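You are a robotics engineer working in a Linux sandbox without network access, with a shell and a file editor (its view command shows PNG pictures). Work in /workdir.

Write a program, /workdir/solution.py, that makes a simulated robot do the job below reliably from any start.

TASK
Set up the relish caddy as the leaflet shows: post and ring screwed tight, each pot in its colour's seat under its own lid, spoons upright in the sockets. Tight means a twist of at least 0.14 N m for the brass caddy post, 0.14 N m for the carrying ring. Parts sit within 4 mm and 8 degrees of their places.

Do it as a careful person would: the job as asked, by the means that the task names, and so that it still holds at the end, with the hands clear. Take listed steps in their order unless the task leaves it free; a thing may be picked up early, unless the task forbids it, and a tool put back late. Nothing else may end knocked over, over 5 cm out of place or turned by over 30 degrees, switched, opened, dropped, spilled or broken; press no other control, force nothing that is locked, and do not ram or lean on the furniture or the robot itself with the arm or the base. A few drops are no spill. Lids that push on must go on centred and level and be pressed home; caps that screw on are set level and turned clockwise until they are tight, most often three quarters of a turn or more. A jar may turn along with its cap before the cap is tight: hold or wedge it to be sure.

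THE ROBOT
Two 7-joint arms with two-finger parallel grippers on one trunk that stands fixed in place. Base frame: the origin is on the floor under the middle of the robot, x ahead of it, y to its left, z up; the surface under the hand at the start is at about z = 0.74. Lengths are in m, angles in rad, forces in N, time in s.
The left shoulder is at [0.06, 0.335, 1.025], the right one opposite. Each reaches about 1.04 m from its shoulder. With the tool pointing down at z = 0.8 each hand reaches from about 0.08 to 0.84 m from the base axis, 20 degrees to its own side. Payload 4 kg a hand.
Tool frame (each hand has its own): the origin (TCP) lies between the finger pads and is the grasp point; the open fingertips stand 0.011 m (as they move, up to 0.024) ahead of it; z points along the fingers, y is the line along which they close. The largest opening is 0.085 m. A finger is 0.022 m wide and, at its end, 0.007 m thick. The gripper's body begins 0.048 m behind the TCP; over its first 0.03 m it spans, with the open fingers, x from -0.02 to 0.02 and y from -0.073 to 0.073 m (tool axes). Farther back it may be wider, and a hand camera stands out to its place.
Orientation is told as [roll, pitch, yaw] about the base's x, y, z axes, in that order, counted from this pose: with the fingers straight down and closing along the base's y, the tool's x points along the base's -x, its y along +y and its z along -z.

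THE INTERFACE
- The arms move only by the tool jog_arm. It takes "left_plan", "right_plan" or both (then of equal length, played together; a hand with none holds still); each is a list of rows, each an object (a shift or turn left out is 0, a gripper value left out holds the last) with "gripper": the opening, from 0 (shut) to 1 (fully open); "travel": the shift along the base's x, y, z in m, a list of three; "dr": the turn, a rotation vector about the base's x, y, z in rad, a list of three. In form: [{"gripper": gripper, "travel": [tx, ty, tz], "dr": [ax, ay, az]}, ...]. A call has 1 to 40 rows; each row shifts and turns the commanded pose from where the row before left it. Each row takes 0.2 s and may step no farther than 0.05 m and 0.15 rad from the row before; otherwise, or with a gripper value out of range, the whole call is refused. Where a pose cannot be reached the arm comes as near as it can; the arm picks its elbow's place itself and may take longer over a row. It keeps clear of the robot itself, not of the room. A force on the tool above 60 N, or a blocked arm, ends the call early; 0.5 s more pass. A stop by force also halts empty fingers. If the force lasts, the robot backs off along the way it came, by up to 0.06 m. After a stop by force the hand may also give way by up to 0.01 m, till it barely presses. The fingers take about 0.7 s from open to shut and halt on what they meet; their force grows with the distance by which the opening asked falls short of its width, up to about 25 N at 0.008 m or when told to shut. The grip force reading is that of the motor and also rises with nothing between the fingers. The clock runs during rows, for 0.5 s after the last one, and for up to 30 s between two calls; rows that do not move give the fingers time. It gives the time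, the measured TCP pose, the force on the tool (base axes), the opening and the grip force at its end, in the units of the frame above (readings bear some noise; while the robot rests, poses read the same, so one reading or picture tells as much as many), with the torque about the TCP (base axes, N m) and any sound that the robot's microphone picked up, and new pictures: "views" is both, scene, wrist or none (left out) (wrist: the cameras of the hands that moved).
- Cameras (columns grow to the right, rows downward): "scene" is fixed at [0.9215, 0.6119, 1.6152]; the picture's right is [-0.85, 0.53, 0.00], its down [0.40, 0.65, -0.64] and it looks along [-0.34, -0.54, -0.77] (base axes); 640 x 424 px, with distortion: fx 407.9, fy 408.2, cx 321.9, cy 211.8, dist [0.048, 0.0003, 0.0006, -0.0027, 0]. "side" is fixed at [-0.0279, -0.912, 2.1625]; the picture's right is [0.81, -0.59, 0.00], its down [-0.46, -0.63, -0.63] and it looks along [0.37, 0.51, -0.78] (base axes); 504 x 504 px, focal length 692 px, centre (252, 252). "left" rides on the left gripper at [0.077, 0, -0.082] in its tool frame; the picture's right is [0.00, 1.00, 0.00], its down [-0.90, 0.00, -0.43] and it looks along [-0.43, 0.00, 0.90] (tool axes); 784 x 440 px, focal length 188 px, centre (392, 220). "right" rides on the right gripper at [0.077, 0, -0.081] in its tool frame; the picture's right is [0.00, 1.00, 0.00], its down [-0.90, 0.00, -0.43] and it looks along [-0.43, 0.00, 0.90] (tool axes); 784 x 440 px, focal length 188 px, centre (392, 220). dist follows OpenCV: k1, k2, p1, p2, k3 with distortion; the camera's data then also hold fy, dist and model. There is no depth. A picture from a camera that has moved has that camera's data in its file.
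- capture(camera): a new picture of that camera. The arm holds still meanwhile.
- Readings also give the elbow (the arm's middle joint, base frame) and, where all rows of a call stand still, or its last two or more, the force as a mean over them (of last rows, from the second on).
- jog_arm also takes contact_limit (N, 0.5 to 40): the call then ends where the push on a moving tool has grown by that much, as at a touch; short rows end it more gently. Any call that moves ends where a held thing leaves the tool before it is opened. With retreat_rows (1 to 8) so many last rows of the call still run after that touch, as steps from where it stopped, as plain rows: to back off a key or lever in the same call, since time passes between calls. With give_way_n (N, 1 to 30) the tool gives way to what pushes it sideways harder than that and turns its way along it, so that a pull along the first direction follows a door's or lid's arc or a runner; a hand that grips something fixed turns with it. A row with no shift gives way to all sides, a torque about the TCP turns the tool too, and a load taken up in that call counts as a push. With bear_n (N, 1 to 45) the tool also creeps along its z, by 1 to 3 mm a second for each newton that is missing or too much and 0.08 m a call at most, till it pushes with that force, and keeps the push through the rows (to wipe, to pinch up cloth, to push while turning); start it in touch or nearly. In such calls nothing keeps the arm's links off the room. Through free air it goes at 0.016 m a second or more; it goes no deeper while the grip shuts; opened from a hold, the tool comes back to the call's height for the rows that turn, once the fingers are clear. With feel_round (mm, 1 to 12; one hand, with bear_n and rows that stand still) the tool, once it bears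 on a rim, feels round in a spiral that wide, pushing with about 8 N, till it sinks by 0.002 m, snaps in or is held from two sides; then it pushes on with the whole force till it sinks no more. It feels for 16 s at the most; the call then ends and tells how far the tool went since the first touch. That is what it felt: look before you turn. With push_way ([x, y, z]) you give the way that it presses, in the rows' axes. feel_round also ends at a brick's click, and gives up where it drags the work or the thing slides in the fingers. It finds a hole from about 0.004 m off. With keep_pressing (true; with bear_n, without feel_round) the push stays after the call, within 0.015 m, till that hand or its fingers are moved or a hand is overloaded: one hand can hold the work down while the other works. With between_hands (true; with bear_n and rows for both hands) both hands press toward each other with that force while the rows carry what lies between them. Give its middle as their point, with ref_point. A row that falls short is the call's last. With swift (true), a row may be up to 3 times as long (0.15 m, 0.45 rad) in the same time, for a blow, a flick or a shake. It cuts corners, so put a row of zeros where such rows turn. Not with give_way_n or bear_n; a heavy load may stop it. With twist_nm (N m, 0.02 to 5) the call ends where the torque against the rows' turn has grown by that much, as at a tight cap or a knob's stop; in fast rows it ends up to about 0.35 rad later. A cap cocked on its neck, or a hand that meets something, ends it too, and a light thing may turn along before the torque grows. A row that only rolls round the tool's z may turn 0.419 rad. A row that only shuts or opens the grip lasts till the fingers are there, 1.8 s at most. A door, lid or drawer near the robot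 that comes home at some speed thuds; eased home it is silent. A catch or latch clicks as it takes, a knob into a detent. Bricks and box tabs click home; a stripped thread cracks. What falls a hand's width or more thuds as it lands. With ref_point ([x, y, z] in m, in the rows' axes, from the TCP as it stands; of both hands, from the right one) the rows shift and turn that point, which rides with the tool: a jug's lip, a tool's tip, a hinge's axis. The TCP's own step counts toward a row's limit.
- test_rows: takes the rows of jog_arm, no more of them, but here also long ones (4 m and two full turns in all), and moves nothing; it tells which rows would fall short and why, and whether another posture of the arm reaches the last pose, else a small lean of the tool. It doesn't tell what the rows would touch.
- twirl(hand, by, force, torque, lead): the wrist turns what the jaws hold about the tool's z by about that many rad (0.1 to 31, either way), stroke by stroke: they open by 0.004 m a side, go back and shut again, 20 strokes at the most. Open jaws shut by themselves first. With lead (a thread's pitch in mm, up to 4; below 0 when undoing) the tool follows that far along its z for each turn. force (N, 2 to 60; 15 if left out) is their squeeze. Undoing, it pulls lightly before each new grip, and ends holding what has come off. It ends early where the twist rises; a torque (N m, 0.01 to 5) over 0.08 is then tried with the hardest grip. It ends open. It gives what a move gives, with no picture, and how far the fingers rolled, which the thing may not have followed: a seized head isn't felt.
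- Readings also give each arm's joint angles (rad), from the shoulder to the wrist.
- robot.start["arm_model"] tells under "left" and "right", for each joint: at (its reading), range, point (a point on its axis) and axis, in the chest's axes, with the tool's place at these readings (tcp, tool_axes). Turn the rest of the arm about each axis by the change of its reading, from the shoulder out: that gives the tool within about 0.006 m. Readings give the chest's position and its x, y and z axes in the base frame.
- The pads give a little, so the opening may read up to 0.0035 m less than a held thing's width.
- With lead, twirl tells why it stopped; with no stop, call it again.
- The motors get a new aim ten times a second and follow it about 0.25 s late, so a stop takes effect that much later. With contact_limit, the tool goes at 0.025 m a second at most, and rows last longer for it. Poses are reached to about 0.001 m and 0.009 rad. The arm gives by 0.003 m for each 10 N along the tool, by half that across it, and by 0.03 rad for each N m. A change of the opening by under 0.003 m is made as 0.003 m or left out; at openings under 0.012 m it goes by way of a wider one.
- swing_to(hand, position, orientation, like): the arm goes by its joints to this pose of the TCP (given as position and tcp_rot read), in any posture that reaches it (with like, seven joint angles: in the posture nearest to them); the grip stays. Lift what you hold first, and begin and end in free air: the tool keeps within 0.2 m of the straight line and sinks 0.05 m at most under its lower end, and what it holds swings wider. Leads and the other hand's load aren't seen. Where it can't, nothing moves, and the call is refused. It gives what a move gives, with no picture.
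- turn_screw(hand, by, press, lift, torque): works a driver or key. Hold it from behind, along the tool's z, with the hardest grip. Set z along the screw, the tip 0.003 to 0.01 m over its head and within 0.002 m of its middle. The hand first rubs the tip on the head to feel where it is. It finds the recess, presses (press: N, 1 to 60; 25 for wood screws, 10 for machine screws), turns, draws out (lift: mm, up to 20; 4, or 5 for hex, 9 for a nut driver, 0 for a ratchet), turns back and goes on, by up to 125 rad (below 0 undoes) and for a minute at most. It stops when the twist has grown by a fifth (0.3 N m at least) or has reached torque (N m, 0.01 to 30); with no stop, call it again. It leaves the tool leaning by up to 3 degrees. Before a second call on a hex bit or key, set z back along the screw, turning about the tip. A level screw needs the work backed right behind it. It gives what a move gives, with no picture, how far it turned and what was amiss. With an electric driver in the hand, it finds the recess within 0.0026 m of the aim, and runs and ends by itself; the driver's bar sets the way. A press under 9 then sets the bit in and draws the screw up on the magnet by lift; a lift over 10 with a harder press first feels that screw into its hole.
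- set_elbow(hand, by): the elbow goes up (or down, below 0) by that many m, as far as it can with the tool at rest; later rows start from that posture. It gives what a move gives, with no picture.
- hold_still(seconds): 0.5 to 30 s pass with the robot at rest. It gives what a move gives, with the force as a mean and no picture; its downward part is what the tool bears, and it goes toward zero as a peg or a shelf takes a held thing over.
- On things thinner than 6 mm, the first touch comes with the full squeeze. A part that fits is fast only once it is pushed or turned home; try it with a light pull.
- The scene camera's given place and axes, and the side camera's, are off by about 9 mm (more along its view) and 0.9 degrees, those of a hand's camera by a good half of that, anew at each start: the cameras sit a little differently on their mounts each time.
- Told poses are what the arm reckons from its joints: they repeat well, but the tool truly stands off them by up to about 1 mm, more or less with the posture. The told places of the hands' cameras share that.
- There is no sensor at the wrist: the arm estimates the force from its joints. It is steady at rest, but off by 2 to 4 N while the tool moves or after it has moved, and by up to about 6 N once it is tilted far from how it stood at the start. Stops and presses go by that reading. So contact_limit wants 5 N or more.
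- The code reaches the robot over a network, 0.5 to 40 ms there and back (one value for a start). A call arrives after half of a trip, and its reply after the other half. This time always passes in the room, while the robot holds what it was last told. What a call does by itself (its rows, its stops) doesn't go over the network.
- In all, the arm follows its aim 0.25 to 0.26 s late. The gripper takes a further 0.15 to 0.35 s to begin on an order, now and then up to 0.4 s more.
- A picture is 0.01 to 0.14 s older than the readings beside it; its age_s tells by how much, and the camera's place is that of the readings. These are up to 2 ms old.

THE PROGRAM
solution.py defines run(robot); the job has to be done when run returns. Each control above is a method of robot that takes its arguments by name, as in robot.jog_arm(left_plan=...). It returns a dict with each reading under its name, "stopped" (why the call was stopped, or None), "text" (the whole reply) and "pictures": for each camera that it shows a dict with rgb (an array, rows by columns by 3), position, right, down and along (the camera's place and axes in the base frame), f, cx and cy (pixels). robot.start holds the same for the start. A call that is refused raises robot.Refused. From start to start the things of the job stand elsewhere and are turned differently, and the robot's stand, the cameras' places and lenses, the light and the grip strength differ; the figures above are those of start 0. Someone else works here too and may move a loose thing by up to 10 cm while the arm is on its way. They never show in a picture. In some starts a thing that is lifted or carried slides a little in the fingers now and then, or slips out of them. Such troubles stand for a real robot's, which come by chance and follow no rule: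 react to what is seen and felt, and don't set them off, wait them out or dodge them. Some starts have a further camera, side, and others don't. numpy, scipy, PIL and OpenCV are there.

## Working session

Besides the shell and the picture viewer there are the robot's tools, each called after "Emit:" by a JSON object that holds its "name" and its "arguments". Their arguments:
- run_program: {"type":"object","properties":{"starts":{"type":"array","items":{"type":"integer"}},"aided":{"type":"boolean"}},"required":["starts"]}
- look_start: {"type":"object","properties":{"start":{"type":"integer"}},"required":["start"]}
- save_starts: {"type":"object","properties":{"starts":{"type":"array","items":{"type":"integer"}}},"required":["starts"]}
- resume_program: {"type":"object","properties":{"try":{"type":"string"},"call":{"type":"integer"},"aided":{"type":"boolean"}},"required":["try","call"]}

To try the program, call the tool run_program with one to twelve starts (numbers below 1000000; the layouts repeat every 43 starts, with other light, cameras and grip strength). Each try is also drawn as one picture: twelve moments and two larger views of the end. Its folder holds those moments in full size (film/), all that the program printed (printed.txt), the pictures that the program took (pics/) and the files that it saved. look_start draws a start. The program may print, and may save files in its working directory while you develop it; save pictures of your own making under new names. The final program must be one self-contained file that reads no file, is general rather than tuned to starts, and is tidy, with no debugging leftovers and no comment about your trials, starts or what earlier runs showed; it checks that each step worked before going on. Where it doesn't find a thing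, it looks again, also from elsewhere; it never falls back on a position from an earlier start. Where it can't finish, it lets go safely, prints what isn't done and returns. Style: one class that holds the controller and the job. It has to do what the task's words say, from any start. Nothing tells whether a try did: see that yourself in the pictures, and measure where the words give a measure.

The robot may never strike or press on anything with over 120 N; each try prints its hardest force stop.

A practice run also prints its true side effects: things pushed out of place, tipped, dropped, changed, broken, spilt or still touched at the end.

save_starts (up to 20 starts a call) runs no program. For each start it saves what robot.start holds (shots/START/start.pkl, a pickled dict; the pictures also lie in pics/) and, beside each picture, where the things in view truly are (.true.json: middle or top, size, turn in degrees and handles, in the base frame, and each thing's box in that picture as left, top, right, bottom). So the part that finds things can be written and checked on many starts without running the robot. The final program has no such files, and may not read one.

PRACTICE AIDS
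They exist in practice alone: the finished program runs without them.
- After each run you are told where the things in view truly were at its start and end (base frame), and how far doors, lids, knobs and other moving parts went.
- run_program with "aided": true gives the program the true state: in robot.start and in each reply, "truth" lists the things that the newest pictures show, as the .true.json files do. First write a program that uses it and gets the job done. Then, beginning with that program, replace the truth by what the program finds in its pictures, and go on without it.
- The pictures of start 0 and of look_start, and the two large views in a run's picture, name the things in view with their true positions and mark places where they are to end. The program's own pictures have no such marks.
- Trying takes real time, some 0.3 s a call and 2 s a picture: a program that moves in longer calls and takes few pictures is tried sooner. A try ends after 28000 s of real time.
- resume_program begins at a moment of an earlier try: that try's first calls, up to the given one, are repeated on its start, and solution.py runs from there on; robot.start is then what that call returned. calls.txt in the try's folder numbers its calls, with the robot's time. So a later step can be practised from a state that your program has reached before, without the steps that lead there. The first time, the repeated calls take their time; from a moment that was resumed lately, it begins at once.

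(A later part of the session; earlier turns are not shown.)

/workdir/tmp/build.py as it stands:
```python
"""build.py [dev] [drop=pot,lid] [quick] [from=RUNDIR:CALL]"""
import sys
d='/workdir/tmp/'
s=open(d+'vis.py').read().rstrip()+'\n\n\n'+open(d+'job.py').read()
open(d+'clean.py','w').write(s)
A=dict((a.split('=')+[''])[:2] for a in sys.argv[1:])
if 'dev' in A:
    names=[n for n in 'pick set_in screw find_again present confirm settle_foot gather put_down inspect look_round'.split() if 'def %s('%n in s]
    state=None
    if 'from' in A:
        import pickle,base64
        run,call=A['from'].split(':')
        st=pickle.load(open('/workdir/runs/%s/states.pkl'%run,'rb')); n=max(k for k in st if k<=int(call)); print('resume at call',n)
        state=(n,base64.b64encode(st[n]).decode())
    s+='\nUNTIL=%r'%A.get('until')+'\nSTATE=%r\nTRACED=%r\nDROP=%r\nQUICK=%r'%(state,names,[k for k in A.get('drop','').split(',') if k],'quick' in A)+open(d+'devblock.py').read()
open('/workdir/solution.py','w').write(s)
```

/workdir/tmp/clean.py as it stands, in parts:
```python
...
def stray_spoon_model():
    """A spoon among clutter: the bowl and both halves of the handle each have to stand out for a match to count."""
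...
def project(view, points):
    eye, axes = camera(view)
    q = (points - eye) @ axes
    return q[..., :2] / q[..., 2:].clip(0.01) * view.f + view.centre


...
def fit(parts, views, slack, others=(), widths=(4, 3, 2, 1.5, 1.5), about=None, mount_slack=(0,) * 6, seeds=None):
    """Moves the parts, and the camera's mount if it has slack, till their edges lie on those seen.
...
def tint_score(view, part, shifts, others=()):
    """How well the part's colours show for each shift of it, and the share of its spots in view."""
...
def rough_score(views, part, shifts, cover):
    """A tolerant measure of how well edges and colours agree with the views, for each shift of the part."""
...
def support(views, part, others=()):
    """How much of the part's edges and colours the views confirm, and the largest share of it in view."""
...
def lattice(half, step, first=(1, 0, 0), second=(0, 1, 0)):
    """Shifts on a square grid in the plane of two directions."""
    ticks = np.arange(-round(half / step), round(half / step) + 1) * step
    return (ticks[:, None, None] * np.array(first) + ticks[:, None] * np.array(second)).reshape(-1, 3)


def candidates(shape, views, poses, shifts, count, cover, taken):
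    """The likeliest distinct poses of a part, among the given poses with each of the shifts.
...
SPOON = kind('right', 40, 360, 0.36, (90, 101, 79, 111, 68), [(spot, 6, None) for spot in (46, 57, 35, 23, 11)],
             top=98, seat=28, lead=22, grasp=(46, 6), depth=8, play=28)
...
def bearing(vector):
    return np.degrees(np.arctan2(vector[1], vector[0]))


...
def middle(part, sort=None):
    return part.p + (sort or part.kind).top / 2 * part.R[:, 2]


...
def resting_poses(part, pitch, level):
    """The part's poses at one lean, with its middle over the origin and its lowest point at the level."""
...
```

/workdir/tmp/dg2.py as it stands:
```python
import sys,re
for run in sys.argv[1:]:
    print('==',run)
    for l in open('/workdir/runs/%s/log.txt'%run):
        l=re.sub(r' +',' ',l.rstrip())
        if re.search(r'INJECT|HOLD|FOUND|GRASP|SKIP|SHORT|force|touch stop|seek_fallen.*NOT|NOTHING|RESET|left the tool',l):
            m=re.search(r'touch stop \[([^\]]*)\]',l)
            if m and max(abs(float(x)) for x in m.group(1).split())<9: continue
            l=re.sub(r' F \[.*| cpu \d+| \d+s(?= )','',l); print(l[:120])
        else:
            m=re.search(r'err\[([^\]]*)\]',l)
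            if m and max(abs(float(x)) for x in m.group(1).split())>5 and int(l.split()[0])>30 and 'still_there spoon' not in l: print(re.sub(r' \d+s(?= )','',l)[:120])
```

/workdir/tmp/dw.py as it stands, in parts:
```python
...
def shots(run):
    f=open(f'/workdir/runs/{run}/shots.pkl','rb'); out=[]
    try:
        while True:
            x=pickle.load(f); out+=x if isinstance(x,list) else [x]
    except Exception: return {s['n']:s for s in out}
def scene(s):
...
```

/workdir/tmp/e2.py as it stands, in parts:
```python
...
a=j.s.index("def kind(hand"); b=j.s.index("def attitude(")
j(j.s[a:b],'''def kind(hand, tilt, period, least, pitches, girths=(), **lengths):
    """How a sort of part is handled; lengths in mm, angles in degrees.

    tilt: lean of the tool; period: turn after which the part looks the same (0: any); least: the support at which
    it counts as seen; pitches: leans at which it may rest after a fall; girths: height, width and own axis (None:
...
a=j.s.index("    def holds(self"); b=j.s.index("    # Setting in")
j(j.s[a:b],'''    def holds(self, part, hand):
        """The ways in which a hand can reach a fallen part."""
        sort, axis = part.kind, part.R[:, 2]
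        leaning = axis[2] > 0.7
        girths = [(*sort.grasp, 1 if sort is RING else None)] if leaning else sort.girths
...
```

Emit:
{"name": "run_program", "arguments": {"starts": [43,44,45,46,47,48], "aided": true}}

```text
start 43: the program ran to its end; ended at 1239 s after 550 calls; force stops 0; side effects: none; picture: runs/025_start43/film.png
truly, at the start (base frame, m): caddy foot middle [0.654, 0.047, 0.773], turned -12.0 degrees; caddy turntable middle [0.671, 0.398, 0.761], turned -55.0 degrees; red relish pot middle [0.68, -0.298, 0.771], turned -90.0 degrees; red pot lid middle [0.59, -0.222, 0.759], turned -90.0 degrees; green relish pot middle [0.68, -0.146, 0.771], turned -90.0 degrees; green pot lid middle [0.59, -0.374, 0.759], turned -90.0 degrees; yellow relish pot middle [0.68, -0.374, 0.771], turned -90.0 degrees; yellow pot lid middle [0.59, -0.146, 0.759], turned -90.0 degrees; blue relish pot middle [0.68, -0.222, 0.771], turned -90.0 degrees; blue pot lid middle [0.59, -0.298, 0.759], turned -90.0 degrees; relish spoon middle [0.762, -0.17, 0.793], turned -90.0 degrees; relish spoon middle [0.762, -0.23, 0.793], turned -90.0 degrees; relish spoon middle [0.762, -0.29, 0.793], turned -90.0 degrees; relish spoon middle [0.762, -0.35, 0.793], turned -90.0 degrees; brass caddy post middle [0.745, 0.247, 0.791], turned -90.0 degrees; carrying ring middle [0.595, 0.248, 0.771], turned -90.0 degrees
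truly, at the end (base frame, m): caddy foot middle [0.654, 0.047, 0.773], turned -13.0 degrees; caddy turntable middle [0.654, 0.047, 0.777], turned -116.0 degrees; red relish pot middle [0.633, 0.104, 0.795], turned -162.0 degrees; red pot lid middle [0.632, 0.104, 0.831], turned -161.0 degrees; green relish pot middle [0.598, 0.027, 0.795], turned -55.0 degrees; green pot lid middle [0.592, -0.374, 0.759], turned -90.0 degrees; yellow relish pot middle [0.675, -0.009, 0.795], turned 21.0 degrees; yellow pot lid middle [0.675, -0.008, 0.831], turned 22.0 degrees; blue relish pot middle [0.711, 0.068, 0.795], turned 110.0 degrees; blue pot lid middle [0.71, 0.069, 0.831], turned 112.0 degrees; relish spoon middle [0.762, -0.17, 0.793], turned -90.0 degrees; relish spoon middle [0.762, -0.23, 0.793], turned -90.0 degrees; relish spoon middle [0.762, -0.29, 0.793], turned -90.0 degrees; relish spoon middle [0.762, -0.35, 0.793], turned -90.0 degrees; brass caddy post middle [0.654, 0.047, 0.843], turned 12.0 degrees; carrying ring middle [0.654, 0.047, 0.909], turned -73.0 degrees
Traceback (most recent call last):
  File "solution.py", line 1738, in run
    job.run()
    ~~~~~~~^^
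  File "solution.py", line 1588, in run
    self.assemble()
    ~~~~~~~~~~~~~^^
  File "solution.py", line 1561, in assemble
    self.install(min(waiting, key=lambda part: (part.kind is SPOON and part.fallen,
    ~~~~~~~~~~~~^^^^^^^^^^^^^^^^^^^^^^^^^^^^^^^^^^^^^^^^^^^^^^^^^^^^^^^^^^^^^^^^^^^
  File "solution.py", line 1661, in install
    try: super().install(part)
         ~~~~~~~~~~~~~~~^^^^^^
  File "solution.py", line 1397, in install
    if self.holding(hand) and self.set_in(part):
                              ~~~~~~~~~~~^^^^^^
  File "solution.py", line 1721, in g
    s.say(name, *[x.name for x in a if hasattr(x, 'name')]); return f(s, *a, **k)
                                                                    ~^^^^^^^^^^^^
  File "solution.py", line 1325, in set_in
    if not (self.travel(hand, planned, R) and self.holding(hand)):
            ~~~~~~~~~~~^^^^^^^^^^^^^^^^^^
  File "solution.py", line 1688, in travel
    return super().travel(hand, p, R, opening)
           ~~~~~~~~~~~~~~^^^^^^^^^^^^^^^^^^^^^
  File "solution.py", line 777, in travel
    arrived = self.follow(hand, self.route(hand, p, R, opening), opening)
  File "solution.py", line 1696, in follow
    s.note(hand, s.robot.jog_arm(**{hand + '_plan': rows}), True); s.say('  INJECT drop', s.load[hand].part.name, r1(middle(s.load[hand].part) * 1000), k, len(poses))
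                                                                                          ^^^^^^^^^^^^^^^^^
AttributeError: 'NoneType' object has no attribute 'part'
real 1903 cpu 323 MB 308

start 44: the program ran to its end; ended at 2882 s after 986 calls; force stops 0; side effects: none; picture: runs/025_start44/film.png
truly, at the start (base frame, m): caddy foot middle [0.62, 0.113, 0.773], turned 83.0 degrees; caddy turntable middle [0.602, 0.451, 0.761], turned -51.0 degrees; red relish pot middle [0.627, -0.189, 0.771], turned -91.0 degrees; red pot lid middle [0.539, -0.111, 0.759], turned -91.0 degrees; green relish pot middle [0.631, -0.037, 0.771], turned -91.0 degrees; green pot lid middle [0.536, -0.263, 0.759], turned -91.0 degrees; yellow relish pot middle [0.626, -0.265, 0.771], turned -91.0 degrees; yellow pot lid middle [0.541, -0.035, 0.759], turned -91.0 degrees; blue relish pot middle [0.629, -0.113, 0.771], turned -91.0 degrees; blue pot lid middle [0.537, -0.187, 0.759], turned -91.0 degrees; relish spoon middle [0.712, -0.063, 0.793], turned -91.0 degrees; relish spoon middle [0.711, -0.123, 0.793], turned -91.0 degrees; relish spoon middle [0.71, -0.183, 0.793], turned -91.0 degrees; relish spoon middle [0.708, -0.243, 0.793], turned -91.0 degrees; brass caddy post middle [0.687, 0.307, 0.791], turned -86.0 degrees; carrying ring middle [0.538, 0.296, 0.771], turned -86.0 degrees
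truly, at the end (base frame, m): caddy foot middle [0.62, 0.113, 0.773], turned 83.0 degrees; caddy turntable middle [0.62, 0.113, 0.777], turned 157.0 degrees; red relish pot middle [0.677, 0.135, 0.795], turned 106.0 degrees; red pot lid middle [0.677, 0.134, 0.831], turned 108.0 degrees; green relish pot middle [0.599, 0.169, 0.795], turned -166.0 degrees; green pot lid middle [0.6, 0.168, 0.831], turned -156.0 degrees; yellow relish pot middle [0.564, 0.091, 0.795], turned -72.0 degrees; yellow pot lid middle [0.565, 0.092, 0.831], turned -70.0 degrees; blue relish pot middle [0.642, 0.056, 0.795], turned 19.0 degrees; blue pot lid middle [0.641, 0.056, 0.831], turned 20.0 degrees; relish spoon middle [0.542, 0.143, 0.817], turned -147.0 degrees; relish spoon middle [0.65, 0.191, 0.817], turned 123.0 degrees; relish spoon middle [0.41, -0.1, 0.743], turned -30.0 degrees; relish spoon middle [0.695, 0.079, 0.817], turned 36.0 degrees; brass caddy post middle [0.62, 0.113, 0.843], turned -106.0 degrees; carrying ring middle [0.62, 0.113, 0.909], turned 108.0 degrees
SKIP the spoon 3 is lost
The caddy is set up.
real 4417 cpu 1537 MB 309

start 45: the program ran to its end; ended at 4175 s after 1197 calls; force stops 0; side effects: none; picture: runs/025_start45/film.png
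truly, at the start (base frame, m): caddy foot middle [0.7, 0.124, 0.773], turned 96.0 degrees; caddy turntable middle [0.645, 0.422, 0.761], turned -51.0 degrees; red relish pot middle [0.68, -0.228, 0.771], turned -87.0 degrees; red pot lid middle [0.587, -0.156, 0.759], turned -87.0 degrees; green relish pot middle [0.674, -0.076, 0.771], turned -87.0 degrees; green pot lid middle [0.594, -0.308, 0.759], turned -87.0 degrees; yellow relish pot middle [0.684, -0.304, 0.771], turned -87.0 degrees; yellow pot lid middle [0.584, -0.08, 0.759], turned -87.0 degrees; blue relish pot middle [0.677, -0.152, 0.771], turned -87.0 degrees; blue pot lid middle [0.591, -0.232, 0.759], turned -87.0 degrees; relish spoon middle [0.757, -0.097, 0.793], turned -87.0 degrees; relish spoon middle [0.76, -0.157, 0.793], turned -87.0 degrees; relish spoon middle [0.762, -0.217, 0.793], turned -87.0 degrees; relish spoon middle [0.765, -0.276, 0.793], turned -87.0 degrees; brass caddy post middle [0.731, 0.278, 0.791], turned -86.0 degrees; carrying ring middle [0.582, 0.267, 0.771], turned -86.0 degrees
truly, at the end (base frame, m): caddy foot middle [0.7, 0.124, 0.773], turned 96.0 degrees; caddy turntable middle [0.7, 0.124, 0.777], turned 154.0 degrees; red relish pot middle [0.758, 0.142, 0.795], turned 109.0 degrees; red pot lid middle [0.758, 0.141, 0.831], turned 109.0 degrees; green relish pot middle [0.682, 0.181, 0.795], turned -156.0 degrees; green pot lid middle [0.682, 0.181, 0.831], turned 47.0 degrees; yellow relish pot middle [0.643, 0.105, 0.795], turned -69.0 degrees; yellow pot lid middle [0.644, 0.105, 0.831], turned -68.0 degrees; blue relish pot middle [0.719, 0.066, 0.795], turned 20.0 degrees; blue pot lid middle [0.718, 0.065, 0.831], turned 21.0 degrees; relish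 spoon middle [0.623, 0.157, 0.817], turned -150.0 degrees; relish spoon middle [0.736, 0.202, 0.817], turned 120.0 degrees; relish spoon middle [0.883, -0.096, 0.746], turned -28.0 degrees; relish spoon middle [0.778, 0.086, 0.817], turned 53.0 degrees; brass caddy post middle [0.7, 0.124, 0.843], turned 163.0 degrees; carrying ring middle [0.7, 0.124, 0.909], turned -72.0 degrees
SKIP the spoon 3 is lost
The caddy is set up.
real 7024 cpu 3121 MB 307

start 46: the program ran to its end; ended at 767 s after 196 calls; force stops 0; side effects: none; picture: runs/025_start46/film.png
truly, at the start (base frame, m): caddy foot middle [0.68, 0.13, 0.773], turned -84.0 degrees; caddy turntable middle [0.615, 0.442, 0.761], turned -55.0 degrees; red relish pot middle [0.628, -0.182, 0.771], turned -89.0 degrees; red pot lid middle [0.537, -0.108, 0.759], turned -89.0 degrees; green relish pot middle [0.626, -0.03, 0.771], turned -89.0 degrees; green pot lid middle [0.54, -0.26, 0.759], turned -89.0 degrees; yellow relish pot middle [0.63, -0.258, 0.771], turned -89.0 degrees; yellow pot lid middle [0.536, -0.032, 0.759], turned -89.0 degrees; blue relish pot middle [0.627, -0.106, 0.771], turned -89.0 degrees; blue pot lid middle [0.539, -0.184, 0.759], turned -89.0 degrees; relish spoon middle [0.709, -0.053, 0.793], turned -89.0 degrees; relish spoon middle [0.71, -0.113, 0.793], turned -89.0 degrees; relish spoon middle [0.711, -0.173, 0.793], turned -89.0 degrees; relish spoon middle [0.712, -0.233, 0.793], turned -89.0 degrees; brass caddy post middle [0.689, 0.292, 0.791], turned -90.0 degrees; carrying ring middle [0.539, 0.292, 0.771], turned -90.0 degrees
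truly, at the end (base frame, m): caddy foot middle [0.68, 0.13, 0.773], turned -84.0 degrees; caddy turntable middle [0.679, 0.13, 0.778], turned -46.0 degrees; red relish pot middle [0.628, -0.182, 0.771], turned -89.0 degrees; red pot lid middle [0.537, -0.108, 0.759], turned -89.0 degrees; green relish pot middle [0.626, -0.03, 0.771], turned -89.0 degrees; green pot lid middle [0.54, -0.26, 0.759], turned -89.0 degrees; yellow relish pot middle [0.63, -0.258, 0.771], turned -89.0 degrees; yellow pot lid middle [0.536, -0.032, 0.759], turned -89.0 degrees; blue relish pot middle [0.627, -0.106, 0.771], turned -89.0 degrees; blue pot lid middle [0.539, -0.184, 0.759], turned -89.0 degrees; relish spoon middle [0.709, -0.053, 0.793], turned -89.0 degrees; relish spoon middle [0.71, -0.113, 0.793], turned -89.0 degrees; relish spoon middle [0.711, -0.173, 0.793], turned -89.0 degrees; relish spoon middle [0.712, -0.233, 0.793], turned -89.0 degrees; brass caddy post middle [0.721, 0.172, 0.815], turned -78.0 degrees; carrying ring middle [0.539, 0.292, 0.771], turned -90.0 degrees
Stopped: the post is lost
Not done: post, ring, yellow pot, blue pot, red pot, green pot, yellow lid, blue lid, red lid, green lid, spoon 1, spoon 2, spoon 3, spoon 4
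real 1624 cpu 654 MB 334

start 47: the program ran to its end; ended at 1445 s after 694 calls; force stops 0; side effects: none; picture: runs/025_start47/film.png
truly, at the start (base frame, m): caddy foot middle [0.588, 0.141, 0.773], turned 56.0 degrees; caddy turntable middle [0.617, 0.462, 0.761], turned -56.0 degrees; red relish pot middle [0.628, -0.205, 0.771], turned -89.0 degrees; red pot lid middle [0.536, -0.131, 0.759], turned -89.0 degrees; green relish pot middle [0.625, -0.053, 0.771], turned -89.0 degrees; green pot lid middle [0.539, -0.283, 0.759], turned -89.0 degrees; yellow relish pot middle [0.629, -0.281, 0.771], turned -89.0 degrees; yellow pot lid middle [0.535, -0.055, 0.759], turned -89.0 degrees; blue relish pot middle [0.626, -0.129, 0.771], turned -89.0 degrees; blue pot lid middle [0.538, -0.207, 0.759], turned -89.0 degrees; relish spoon middle [0.708, -0.076, 0.793], turned -89.0 degrees; relish spoon middle [0.709, -0.136, 0.793], turned -89.0 degrees; relish spoon middle [0.71, -0.196, 0.793], turned -89.0 degrees; relish spoon middle [0.711, -0.256, 0.793], turned -89.0 degrees; brass caddy post middle [0.689, 0.311, 0.791], turned -91.0 degrees; carrying ring middle [0.539, 0.314, 0.771], turned -91.0 degrees
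truly, at the end (base frame, m): caddy foot middle [0.588, 0.142, 0.773], turned 54.0 degrees; caddy turntable middle [0.588, 0.141, 0.777], turned 161.0 degrees; red relish pot middle [0.643, 0.167, 0.795], turned 115.0 degrees; red pot lid middle [0.644, 0.166, 0.831], turned 114.0 degrees; green relish pot middle [0.562, 0.196, 0.795], turned -157.0 degrees; green pot lid middle [0.563, 0.196, 0.831], turned -155.0 degrees; yellow relish pot middle [0.533, 0.116, 0.795], turned -65.0 degrees; yellow pot lid middle [0.534, 0.117, 0.831], turned -63.0 degrees; blue relish pot middle [0.614, 0.087, 0.795], turned 25.0 degrees; blue pot lid middle [0.613, 0.086, 0.831], turned 26.0 degrees; relish spoon middle [0.506, 0.167, 0.817], turned -143.0 degrees; relish spoon middle [0.612, 0.222, 0.817], turned 127.0 degrees; relish spoon middle [0.563, 0.063, 0.817], turned -43.0 degrees; relish spoon middle [0.666, 0.117, 0.817], turned 46.0 degrees; brass caddy post middle [0.588, 0.142, 0.843], turned 153.0 degrees; carrying ring middle [0.588, 0.142, 0.909], turned -72.0 degrees
The caddy is set up.
real 1939 cpu 221 MB 307

start 48: the program ran to its end; ended at 1429 s after 686 calls; force stops 0; side effects: none; picture: runs/025_start48/film.png
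truly, at the start (base frame, m): caddy foot middle [0.597, 0.135, 0.773], turned -103.0 degrees; caddy turntable middle [0.648, 0.458, 0.761], turned -52.0 degrees; red relish pot middle [0.676, -0.181, 0.771], turned -93.0 degrees; red pot lid middle [0.589, -0.101, 0.759], turned -93.0 degrees; green relish pot middle [0.683, -0.029, 0.771], turned -93.0 degrees; green pot lid middle [0.582, -0.253, 0.759], turned -93.0 degrees; yellow relish pot middle [0.672, -0.257, 0.771], turned -93.0 degrees; yellow pot lid middle [0.593, -0.025, 0.759], turned -93.0 degrees; blue relish pot middle [0.679, -0.105, 0.771], turned -93.0 degrees; blue pot lid middle [0.586, -0.177, 0.759], turned -93.0 degrees; relish spoon middle [0.764, -0.057, 0.793], turned -93.0 degrees; relish spoon middle [0.761, -0.117, 0.793], turned -93.0 degrees; relish spoon middle [0.758, -0.177, 0.793], turned -93.0 degrees; relish spoon middle [0.755, -0.237, 0.793], turned -93.0 degrees; brass caddy post middle [0.731, 0.312, 0.791], turned -87.0 degrees; carrying ring middle [0.581, 0.304, 0.771], turned -87.0 degrees
truly, at the end (base frame, m): caddy foot middle [0.597, 0.135, 0.773], turned -103.0 degrees; caddy turntable middle [0.598, 0.134, 0.777], turned 160.0 degrees; red relish pot middle [0.653, 0.159, 0.795], turned 107.0 degrees; red pot lid middle [0.654, 0.158, 0.831], turned 109.0 degrees; green relish pot middle [0.573, 0.19, 0.795], turned -157.0 degrees; green pot lid middle [0.574, 0.189, 0.831], turned -165.0 degrees; yellow relish pot middle [0.542, 0.11, 0.795], turned -69.0 degrees; yellow pot lid middle [0.543, 0.111, 0.831], turned -68.0 degrees; blue relish pot middle [0.622, 0.079, 0.795], turned 22.0 degrees; blue pot lid middle [0.621, 0.079, 0.831], turned 21.0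 degrees; relish spoon middle [0.52, 0.167, 0.817], turned -144.0 degrees; relish spoon middle [0.624, 0.214, 0.817], turned 126.0 degrees; relish spoon middle [0.571, 0.056, 0.817], turned -43.0 degrees; relish spoon middle [0.678, 0.103, 0.817], turned 36.0 degrees; brass caddy post middle [0.597, 0.135, 0.843], turned 146.0 degrees; carrying ring middle [0.597, 0.135, 0.909], turned 108.0 degrees
The caddy is set up.
real 2171 cpu 389 MB 309
```

```bash
cd /workdir; for s in 43 44 45 46 47 48; do python3 tmp/dg2.py 025_start$s | grep -v "seek_fallen.*NOT\|NOTHING" | cut -c1-108 | head -42; done
```

```text
== 025_start43
0 RESET right [0.607, 0.452, 1.178, 1.391, -0.417, 1.567, -2.608] run
2 RESET done True [-1.0, 0.55, -1.545, 1.67, 0.55, 1.477, 2.538]
43 INJECT drop turntable [671.4 397.8 889.3] 3 24
49 FOUND turntable [671.6 398.1 761.5] standing
90 INJECT drop post [739.5 234.9 894.1] 4 40
108 FOUND post [611.8 376.9 757.3] fallen
112 HOLD cost 19 skew 0 stands True grounded False spot 64
112 GRASP post left True 0.026 yaw 68 tilt -45 z 0.7704
121 FOUND post [670.9 399.2 791.0] standing
173 INJECT drop ring [653.3 45.3 957.7] 31 35
192 FOUND ring [635.7 197.2 753.3] fallen
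199 HOLD cost 114 skew 0 stands False grounded True spot 34
199 GRASP ring left True 0.044 yaw 283 tilt -30 z 0.7650
208 FOUND ring [670.7 398.8 750.7] fallen
214 HOLD cost 15 skew 0 stands True grounded True spot 34
214 GRASP ring left True 0.044 yaw 182 tilt -45 z 0.7667
221 RESET left [0.18, 1.141, 0.899, 0.667, 2.346, -1.552, -0.038] look_from
223 RESET done True [-0.548, 0.187, -0.637, 1.681, 0.115, 1.316, 3.028]
227 FOUND ring [672.4 398.4 772.0] standing
288 track green pot NOT 0.17/0.57/1.00 d11.8 err[-19.0 8.7 0.5]
297 INJECT drop green pot [669.3 -99.4 861.6] 6 20
311 FOUND green pot [695.8 -146.2 771.5] standing
549 measure_load green lid ok 0.70/0.73/0.69 d0.9 err[-1.2 1.3 12.2] tilt 0.5/true 1
 | 550 jog_arm stopped in row 1 (right hand): the held thing left the tool; the commanded pose is now the me
== 025_start44
41 INJECT drop turntable [603.8 403.5 889.0] 5 23
47 FOUND turntable [603.2 450.9 761.5] standing
78 INJECT drop post [639.3 172.5 894.9] 25 40
84 FOUND post [589.6 168.5 784.1] fallen
93 FOUND post [598.3 172.4 784.2] fallen
96 touch stop [-2.3 -0.8 -12.4]
102 FOUND post [597.5 172.1 784.3] fallen
105 touch stop [-2.6 -1.4 -12.4]
111 FOUND post [597.1 171.8 784.1] fallen
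120 FOUND post [597.0 171.9 784.4] fallen
124 HOLD cost 462 skew 0 stands False grounded False spot 7
124 GRASP post left True 0.0208 yaw 27 tilt -0 z 0.7964
127 touch stop [0.1 0.9 -21.6]
133 FOUND post [608.6 451.9 756.6] fallen
137 HOLD cost 19 skew 0 stands True grounded False spot 64
137 GRASP post left True 0.026 yaw 195 tilt -45 z 0.7700
147 FOUND post [603.0 450.9 791.0] standing
201 INJECT drop ring [541.1 289.5 958.1] 6 35
215 FOUND ring [511.3 352.5 750.5] fallen
221 HOLD cost 102 skew 0 stands False grounded True spot 34
221 GRASP ring left True 0.044 yaw 168 tilt 0 z 0.7645
230 FOUND ring [602.1 451.0 750.5] fallen
236 HOLD cost 16 skew 0 stands True grounded True spot 34
236 GRASP ring left True 0.044 yaw 194 tilt -45 z 0.7661
246 FOUND ring [603.1 451.7 772.0] standing
316 INJECT drop green pot [597.8 25.6 860.8] 5 14
330 FOUND green pot [630.6 -36.0 771.5] standing
568 INJECT drop green lid [552.9 -62.6 862.2] 10 19
582 FOUND green lid [547.0 -131.0 759.0] standing
696 INJECT drop spoon 3 [588.8 34.5 879.1] 12 17
708 sits_right spoon 3 0.15/0.29/0.89 d[0.8 1.9 -1.5] err[-110.5 -46.9 -1.5] tilt 2.8/true 5
712 seek_fallen spoon 3 ok 0.42/0.71/0.90 err[-216.6 -127.8 -57.0] tilt 107.1/true 5
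732 FOUND spoon 3 [731.8 45.2 743.5] fallen
760 HOLD cost 158 skew 20 stands False grounded True spot 35
760 GRASP spoon 3 right True 0.006 yaw -118 tilt -45 z 0.7655
766 SHORT right [12.8 20.0 24.9] [0.525, 1.401, -0.871, 0.768, 0.86, 2.051, 3.067] o 0.034
770 seek_fallen spoon 3 ok 0.44/0.57/0.93 err[63.2 -96.7 7.6] tilt 102.8/true 90
782 seek_fallen spoon 3 ok 0.32/0.87/0.95 err[72.6 54.8 8.3] tilt 90.0/true 90
790 seek_fallen spoon 3 ok 0.32/0.82/0.95 err[71.6 53.5 8.7] tilt 94.2/true 90
790 FOUND spoon 3 [481.6 -46.5 751.7] fallen
805 HOLD cost 121 skew 0 stands True grounded True spot 46
== 025_start45
41 INJECT drop turntable [700.8 124.7 868.9] 18 22
59 FOUND turntable [698.3 159.7 805.5] fallen
63 HOLD cost 18 skew 0 stands True grounded False spot 24
63 GRASP turntable left True 0.0281 yaw 126 tilt -15 z 0.8210
72 FOUND turntable [646.7 421.6 761.5] standing
111 INJECT drop post [731.9 281.9 894.2] 1 40
125 FOUND post [797.0 302.1 760.7] fallen
129 HOLD cost 112 skew 0 stands False grounded False spot 7
129 GRASP post left True 0.0209 yaw 19 tilt 0 z 0.7814
132 touch stop [-1.0 -0.2 -12.3]
134 SHORT left [4.8 1.4 12.3] [-0.178, 1.447, -0.279, 0.021, 0.253, 1.944, -0.096] o 0.0421
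138 FOUND post [648.7 419.0 756.7] fallen
142 HOLD cost 19 skew 0 stands True grounded False spot 64
142 GRASP post left True 0.0259 yaw 196 tilt -45 z 0.7696
152 FOUND post [645.8 422.7 791.0] standing
206 INJECT drop ring [629.9 210.4 957.6] 16 36
253 FOUND ring [515.6 -51.5 755.8] fallen
260 HOLD cost 102 skew 0 stands False grounded True spot 34
260 GRASP ring left True 0.0439 yaw 167 tilt 0 z 0.7611
263 touch stop [-0.2 0.0 -19.2]
269 FOUND ring [644.4 421.4 748.4] fallen
275 HOLD cost 16 skew 0 stands True grounded True spot 34
275 GRASP ring left True 0.0428 yaw 195 tilt -45 z 0.7672
279 touch stop [-0.8 0.1 -12.9]
285 FOUND ring [671.5 427.0 750.7] fallen
291 HOLD cost 102 skew 0 stands False grounded True spot 34
291 GRASP ring left True 0.0439 yaw -5 tilt 0 z 0.7651
300 FOUND ring [647.0 422.0 750.6] fallen
306 HOLD cost 15 skew 0 stands True grounded True spot 34
306 GRASP ring left True 0.0439 yaw 195 tilt -45 z 0.7670
310 touch stop [-0.7 -0.1 -9.2]
313 RESET left [0.178, 1.075, 0.852, 0.829, 2.412, -1.471, 0.0] look_from
315 RESET done True [-0.593, 0.188, -0.688, 1.682, 0.122, 1.312, 3.028]
319 FOUND ring [644.0 421.2 772.0] standing
390 INJECT drop green pot [674.3 -78.1 861.9] 2 16
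396 FOUND green pot [676.0 -78.3 771.5] standing
661 INJECT drop green lid [644.4 101.3 861.5] 19 22
675 FOUND green lid [605.1 20.1 756.5] fallen
679 HOLD cost 11 skew 0 stands True grounded False spot 8
679 GRASP green lid right True 0.0497 yaw -180 tilt -30 z 0.7742
689 FOUND green lid [619.1 -196.0 759.0] standing
== 025_start46
 | 43 jog_arm stopped in row 4 (left hand): the held thing left the tool; the commanded pose is now the meas
43 SHORT left [-0.4 -0.1 -1.1] [-0.476, 0.911, -0.534, 1.36, 0.499, 1.002, 2.384] o 0.0
47 FOUND turntable [614.6 441.9 761.5] standing
58 INJECT drop turntable [619.2 416.8 888.1] 4 22
64 FOUND turntable [613.4 442.7 761.5] standing
 | 96 jog_arm stopped in row 4 (left hand): the held thing left the tool; the commanded pose is now the meas
96 SHORT left [-0.1 0.0 -0.6] [-0.15, 0.991, -0.525, 1.016, 0.464, 1.236, 2.295] o 0.0109
 | 117 jog_arm stopped in row 9 (left hand): the held thing left the tool; the commanded pose is now the mea
117 SHORT left [55.5 -71.8 -11.4] [0.113, 1.082, -0.408, 0.634, 0.311, 1.466, 1.745] o 0.0
120 seek_fallen post ok 0.50/0.99/1.00 err[-6.5 -57.4 38.7] tilt 3.7/true 0
167 seek_fallen post ok 0.49/0.94/1.00 err[-21.6 -288.3 -35.2] tilt 86.9/true 0
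== 025_start47
41 INJECT drop turntable [616.7 462.4 864.5] 1 22
47 FOUND turntable [616.1 462.0 761.5] standing
78 INJECT drop post [687.4 310.3 894.3] 1 40
84 FOUND post [688.6 310.1 791.0] standing
140 INJECT drop ring [538.9 314.3 906.1] 2 35
146 FOUND ring [506.2 325.1 750.6] fallen
152 HOLD cost 116 skew 0 stands False grounded True spot 28
152 GRASP ring left True 0.0547 yaw -34 tilt -28 z 0.7694
156 touch stop [-0.1 0.3 -9.6]
162 FOUND ring [609.7 458.4 750.4] fallen
168 HOLD cost 16 skew 0 stands True grounded True spot 34
168 GRASP ring left True 0.0439 yaw 194 tilt -45 z 0.7661
172 touch stop [-0.0 -0.4 -11.0]
178 FOUND ring [616.9 461.7 772.0] standing
249 INJECT drop green pot [614.4 -32.5 861.6] 3 16
255 FOUND green pot [624.5 -52.7 771.5] standing
421 RESET right [0.963, 0.656, 0.557, 2.119, 1.421, -0.051, 1.126] pick
423 RESET done True [-1.005, 0.553, -1.557, 1.672, 0.557, 1.477, 2.536]
502 INJECT drop green lid [539.0 -257.3 862.3] 3 21
508 FOUND green lid [538.1 -282.0 759.0] standing
599 INJECT drop spoon 3 [707.9 -197.6 878.8] 2 19
615 FOUND spoon 3 [758.1 -194.0 758.2] fallen
646 HOLD cost 160 skew 10 stands False grounded False spot 35
646 GRASP spoon 3 right True 0.0061 yaw -0 tilt 15 z 0.7771
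663 FOUND spoon 3 [582.3 -168.0 747.6] fallen
669 HOLD cost 14 skew 0 stands True grounded True spot 46
669 GRASP spoon 3 right True 0.0061 yaw -165 tilt -45 z 0.7694
== 025_start48
41 INJECT drop turntable [601.3 159.3 887.9] 16 23
55 FOUND turntable [651.4 227.8 774.0] fallen
59 HOLD cost 3 skew 0 stands True grounded False spot 24
59 GRASP turntable left True 0.0281 yaw 120 tilt 0 z 0.7919
68 FOUND turntable [647.5 457.4 761.5] standing
102 INJECT drop post [722.5 301.8 894.8] 4 40
108 FOUND post [729.9 312.3 791.0] standing
161 INJECT drop ring [580.8 291.9 957.9] 8 40
167 FOUND ring [580.0 304.3 772.0] standing
238 INJECT drop green pot [648.3 5.5 861.2] 4 16
244 FOUND green pot [682.2 -28.2 771.5] standing
482 INJECT drop green lid [582.3 -253.5 862.7] 1 20
488 FOUND green lid [584.7 -251.9 759.0] standing
576 INJECT drop spoon 3 [631.8 -22.0 879.4] 10 19
582 seek_fallen spoon 3 ok 0.43/0.79/1.00 err[46.7 -117.0 48.4] tilt 93.9/true 90
602 FOUND spoon 3 [710.9 31.6 745.9] fallen
630 HOLD cost 107 skew 0 stands False grounded True spot 57
630 GRASP spoon 3 right True 0.006 yaw 1 tilt 15 z 0.7679
633 touch stop [-0.3 0.3 -9.1]
647 FOUND spoon 3 [632.4 -141.4 747.5] fallen
661 HOLD cost 14 skew 0 stands True grounded True spot 46
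661 GRASP spoon 3 right True 0.006 yaw -165 tilt -45 z 0.7699
```

```bash
cd /workdir; sed -n '/^8[0-9] .*pick post/,$p' runs/025_start46/log.txt | cut -c1-170 | head -50; sed -n '/^760 .*GRASP/,$p' runs/025_start44/log.txt | cut -c1-130 | head -24
```

```text
89 201s pick post
91 204s      track post ok 0.65/0.99/1.00 d0.2 err[-1.0 -1.6 0.0]
94 208s      still_there post 0.65/0.99/1.00 d[0.1 0.2 0.0]  err[-0.9 -1.5 0.0]
   | 96 jog_arm stopped in row 4 (left hand): the held thing left the tool; the commanded pose is now the measured one
96 211s   SHORT left [-0.1 0.0 -0.6] [-0.15, 0.991, -0.525, 1.016, 0.464, 1.236, 2.295] o 0.0109
96 211s find_again post
100 215s      seek_fallen post NOT 0.22/0.59/1.00 err[-17.2 -178.9 33.7] tilt 0.6/true 1
104 247s      seek_fallen post NOT 0.38/0.58/0.51 err[-177.0 -66.1 -98.4] tilt 2.4/true 0
108 280s      seek_fallen post NOT 0.28/0.41/1.00 err[1.2 -0.2 -5.4] tilt 1.0/true 1
112 310s      seek_fallen post NOT 0.27/0.63/0.68 err[-20.1 -176.9 -22.2] tilt 76.6/true 5
116 330s      seek_fallen post NOT 0.33/0.35/1.00 err[-82.8 0.3 -23.7] tilt 5.9/true 30
   | 117 jog_arm stopped in row 9 (left hand): the held thing left the tool; the commanded pose is now the measured one
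117 363s   SHORT left [55.5 -71.8 -11.4] [0.113, 1.082, -0.408, 0.634, 0.311, 1.466, 1.745] o 0.0
120 368s      seek_fallen post ok 0.50/0.99/1.00 err[-6.5 -57.4 38.7] tilt 3.7/true 0
128 409s      seek_fallen post NOT 0.20/0.73/0.96 err[-6.6 -35.0 0.4] tilt 2.6/true 0
132 426s      seek_fallen post NOT 0.24/0.35/1.00 err[-214.0 118.8 -25.1] tilt 73.8/true 0
136 448s      NOTHING post
140 456s      seek_fallen post NOT 0.23/0.74/1.00 err[-202.7 -157.2 -24.0] tilt 70.8/true 0
144 482s      NOTHING post
149 498s      seek_fallen post NOT 0.43/0.82/1.00 err[-28.5 -326.0 -28.1] tilt 76.3/true 0
154 541s      NOTHING post
159 554s      seek_fallen post NOT 0.45/0.51/1.00 err[11.0 -343.1 -32.7] tilt 105.0/true 0
163 592s      seek_fallen post NOT 0.25/0.65/0.53 err[-172.1 -183.8 -32.8] tilt 100.1/true 0
167 620s      seek_fallen post ok 0.49/0.94/1.00 err[-21.6 -288.3 -35.2] tilt 86.9/true 0
175 667s      seek_fallen post NOT 0.32/0.65/1.00 err[-11.4 -286.7 -39.1] tilt 89.6/true 0
179 685s      seek_fallen post NOT 0.44/0.54/1.00 err[6.6 -293.2 -25.0] tilt 73.9/true 0
183 715s      seek_fallen post NOT 0.22/0.36/1.00 err[-212.9 -288.0 -31.0] tilt 98.1/true 0
187 724s      seek_fallen post NOT 0.23/0.46/0.57 err[-125.0 -482.9 -28.8] tilt 74.7/true 0
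191 739s      NOTHING post
195 751s      seek_fallen post NOT 0.24/0.91/1.00 err[-417.7 -746.7 -54.7] tilt 98.2/true 0
760 1693s   GRASP spoon 3 right True 0.006 yaw -118 tilt -45 z 0.7655
761 1694s put_down
764 1708s   touch free [0.2 0.4 -3.4] F [-2.6, -0.9, 5.7]
   | 766 jog_arm right hand out of reach, approached as far as the arm can: row 4 (row 4: joint 6, 7 at its end (1 is at the shoul
766 1711s   SHORT right [12.8 20.0 24.9] [0.525, 1.401, -0.871, 0.768, 0.86, 2.051, 3.067] o 0.034
766 1711s find_again spoon 3
770 1717s      seek_fallen spoon 3 ok 0.44/0.57/0.93 err[63.2 -96.7 7.6] tilt 102.8/true 90
778 1762s      seek_fallen spoon 3 NOT 0.28/0.70/0.84 err[65.8 -79.9 5.0] tilt 98.8/true 90
782 1778s      seek_fallen spoon 3 ok 0.32/0.87/0.95 err[72.6 54.8 8.3] tilt 90.0/true 90
790 1823s      seek_fallen spoon 3 ok 0.32/0.82/0.95 err[71.6 53.5 8.7] tilt 94.2/true 90
790 1823s   FOUND spoon 3 [481.6 -46.5 751.7] fallen cpu 631
790 1823s present
798 1848s      track turntable ok 0.56/0.80/0.50 d0.3 err[0.7 -0.6 0.5] dyaw -0.2
798 1848s gather spoon 3
801 1871s   touch free [0.4 -1.1 -0.1] F [-2.2, -2.9, -1.1]
802 1872s   touch free [-0.4 -0.2 -0.4] F [-1.2, -1.5, -1.4]
803 1874s   touch stop [-0.1 -0.1 -6.8] F [-0.9, -0.8, -0.4]
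805 1876s   HOLD cost 121 skew 0 stands True grounded True spot 46
805 1876s   GRASP spoon 3 right False 0.0027 yaw -272 tilt -45 z 0.7695
807 1878s find_again spoon 3
812 1891s      seek_fallen spoon 3 ok 0.29/0.92/0.93 err[72.1 -59.2 7.7] tilt 91.9/true 90
820 1937s      seek_fallen spoon 3 NOT 0.24/0.81/0.75 err[68.3 -64.3 2.8] tilt 95.4/true 90
824 1950s      seek_fallen spoon 3 ok 0.31/0.99/0.95 err[68.0 1.5 21.1] tilt 111.4/true 90
832 1995s      seek_fallen spoon 3 NOT 0.25/0.73/0.95 err[74.9 17.8 4.9] tilt 91.2/true 90
```

```bash
cd /workdir/tmp; python3 build.py; cat > t38.py <<'E'
from dw import *
ims=[]
for run,ks,pick in (('025_start44',(768,770,780,782),lambda t:t['centre'][0]<0.45),('025_start45',None,lambda t:t['tilt']>45)):
    S=shots(run)
    if ks is None:
        ks=[k for k in sorted(S) for t in S[k]['truth'] if t['name']=='relish spoon' and pick(t) and np.linalg.norm(np.array(t['centre'][:2])-S[k]['tcp'][:2])<0.15][:4]
    for k in ks:
        s=S[k]; T=[t for t in s['truth'] if t['name']=='relish spoon' and pick(t)]
        job,v=scene(s); x,y=np.int32(project(v,np.array(T[0]['centre']))); print(k,T[0])
        im=np.pad(v.rgb,((80,80),(80,80),(0,0)))[max(y,0):y+160,max(x,0):x+160]
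        im=cv2.resize(im,(320,320),interpolation=cv2.INTER_CUBIC); cv2.putText(im,str(k),(5,20),0,.6,(255,0,0),2); ims.append(im)
ims=(ims+[0*ims[0]]*8)[:8]
cv2.imwrite('a.png',np.vstack([np.hstack(ims[:4]),np.hstack(ims[4:])])[...,::-1])
E
python3 t38.py; sed -n '/INJECT drop spoon/,$p' ../runs/025_start45/log.txt | grep "INJECT\|seek_fallen\|FOUND\|GRASP\|SKIP" | cut -c1-110 | head -20
```

```text
768 {'name': 'relish spoon', 'centre': [0.41, -0.1, 0.743], 'size': [0.021, 0.007, 0.098], 'yaw': -30.0, 'tilt': 90, 'foot_top_z': [0.74, 0.747]}
770 {'name': 'relish spoon', 'centre': [0.41, -0.1, 0.743], 'size': [0.021, 0.007, 0.098], 'yaw': -30.0, 'tilt': 90, 'foot_top_z': [0.74, 0.747]}
780 {'name': 'relish spoon', 'centre': [0.41, -0.1, 0.743], 'size': [0.021, 0.007, 0.098], 'yaw': -30.0, 'tilt': 90, 'foot_top_z': [0.74, 0.747]}
782 {'name': 'relish spoon', 'centre': [0.41, -0.1, 0.743], 'size': [0.021, 0.007, 0.098], 'yaw': -30.0, 'tilt': 90, 'foot_top_z': [0.74, 0.747]}
779 {'name': 'relish spoon', 'centre': [0.883, -0.096, 0.746], 'size': [0.021, 0.007, 0.098], 'yaw': -28.0, 'tilt': 90, 'foot_top_z': [0.742, 0.75]}
787 {'name': 'relish spoon', 'centre': [0.883, -0.096, 0.746], 'size': [0.021, 0.007, 0.098], 'yaw': -28.0, 'tilt': 90, 'foot_top_z': [0.742, 0.75]}
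801 {'name': 'relish spoon', 'centre': [0.883, -0.096, 0.746], 'size': [0.021, 0.007, 0.098], 'yaw': -28.0, 'tilt': 90, 'foot_top_z': [0.742, 0.75]}
1023 {'name': 'relish spoon', 'centre': [0.883, -0.096, 0.746], 'size': [0.021, 0.007, 0.098], 'yaw': -28.0, 'tilt': 90, 'foot_top_z': [0.742, 0.75]}
775 1822s   INJECT drop spoon 3 [745.1 -172.8 879.4] 4 19
783 1836s      seek_fallen spoon 3 NOT 0.32/0.57/0.57 err[-161.2 -130.5 -67.0] tilt 81.4/true 4
787 1870s      seek_fallen spoon 3 NOT 0.31/0.57/0.89 err[-49.9 -39.3 -4.1] tilt 67.5/true 0
791 1908s      seek_fallen spoon 3 ok 0.48/0.75/0.82 err[-12.1 -59.0 -37.4] tilt 82.1/true 0
799 1941s      seek_fallen spoon 3 NOT 0.12/0.57/0.99 err[-22.5 -64.3 -40.8] tilt 89.8/true 0
803 1952s      seek_fallen spoon 3 NOT 0.26/0.36/1.00 err[26.5 81.4 -9.9] tilt 72.3/true 0
807 1990s      seek_fallen spoon 3 ok 0.39/0.57/0.63 err[-235.5 183.1 -15.9] tilt 67.0/true 0
815 2036s      seek_fallen spoon 3 NOT 0.19/0.50/0.67 err[-241.7 161.6 -45.7] tilt 82.2/true 0
819 2050s      seek_fallen spoon 3 NOT 0.23/0.50/0.77 err[-7.7 -66.0 -44.6] tilt 101.2/true 0
823 2088s      seek_fallen spoon 3 NOT 0.23/0.21/0.59 err[-185.9 -71.4 -48.0] tilt 90.7/true 0
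827 2122s      seek_fallen spoon 3 ok 0.42/0.52/0.82 err[-184.7 -58.2 -25.7] tilt 72.0/true 0
835 2168s      seek_fallen spoon 3 NOT 0.17/0.31/0.85 err[-182.8 -70.7 -45.9] tilt 98.4/true 0
839 2176s      seek_fallen spoon 3 NOT 0.24/0.13/0.70 err[-207.3 -124.7 -56.2] tilt 69.1/true 4
844 2218s      seek_fallen spoon 3 ok 0.33/0.67/0.66 err[-43.6 30.2 -58.2] tilt 90.5/true 5
852 2260s      seek_fallen spoon 3 NOT 0.20/0.57/0.69 err[-63.3 36.7 -76.2] tilt 95.6/true 5
856 2273s      seek_fallen spoon 3 NOT 0.25/0.80/1.00 err[-208.2 76.4 -48.4] tilt 98.0/true 5
861 2316s      seek_fallen spoon 3 NOT 0.22/0.10/0.89 err[-212.5 -292.9 -32.5] tilt 111.9/true 0
866 2352s      seek_fallen spoon 3 NOT 0.21/0.57/0.76 err[-215.3 78.2 -69.4] tilt 103.1/true 5
870 2383s      seek_fallen spoon 3 ok 0.35/0.76/1.00 err[22.7 64.8 -42.8] tilt 110.9/true 5
878 2426s      seek_fallen spoon 3 NOT 0.24/0.43/1.00 err[4.9 51.0 -47.1] tilt 92.7/true 5
```

View /workdir/tmp/a.png

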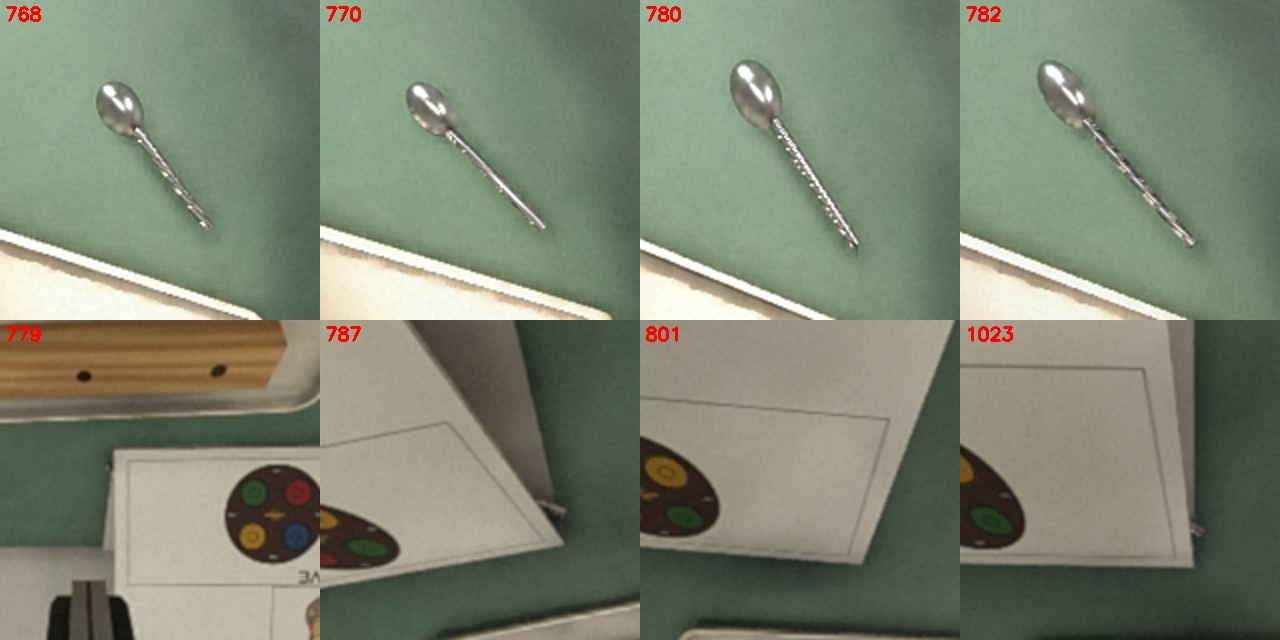

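```bash
cd /workdir/tmp; cat > t39.py <<'E'
from dw import *
S=shots('025_start44'); (job,a),(_,b)=scene(S[768]),scene(S[770]); vs=[a,b]
part=[s for s in job.spoons if s.p is None][0]; part.shape=stray_spoon_model()
poses=[(np.array([.41,-.1,0])+p,R) for p,R in resting_poses(part,90,0.742)]
for g in candidates(part.shape,vs,poses,lattice(.006,.002),3,[],[]):
    print('rough',rough_score(vs,g,np.zeros((1,3)),[]),[tint_score(v,g,np.zeros((1,3))) for v in vs])
    fit([g],vs,[0.01, 0.01, 0.005, 0.1, 0.1, 0.2],[],widths=(5,4,3,2,1.5,1.5)); print(support(vs,g),middle(g,SPOON),bearing(g.R[:,2]))
x,y=np.int32(project(a,np.array([.41,-.1,.743])))
ims=[a.rgb,np.dstack([a.tints['grey']]*3)]
cv2.imwrite('a.png',np.vstack(ims)[...,::-1])
log=np.log(cv2.GaussianBlur(a.image,(0,0),.9)+3); ch=log[...,[0,2]]-log[...,1:2]
print(ch[y-30,x+30],[np.round(ch[y+d,x+int(d*.6)-1],2) for d in (-24,-20,-16,0,8,16)])
E
python3 t39.py
```

```text
rough [0.33024339] [(array([0.21447254]), array([1.])), (array([0.5777033]), array([1.]))]
namespace(edges=np.float64(0.48281846301313586), tint=np.float64(0.40817699131162416), share=np.float64(0.9999999999999999), merit=np.float64(0.30669654235464766)) [ 0.40972194 -0.10022024  0.73933403] -119.51249484480971
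[-0.1686964  -0.17975283] [array([ 0.02, -0.07], dtype=float32), array([ 0.03, -0.1 ], dtype=float32), array([-0.05, -0.08], dtype=float32), array([-0.  , -0.07], dtype=float32), array([-0.02, -0.13], dtype=float32), array([-0.04, -0.12], dtype=float32)]
```

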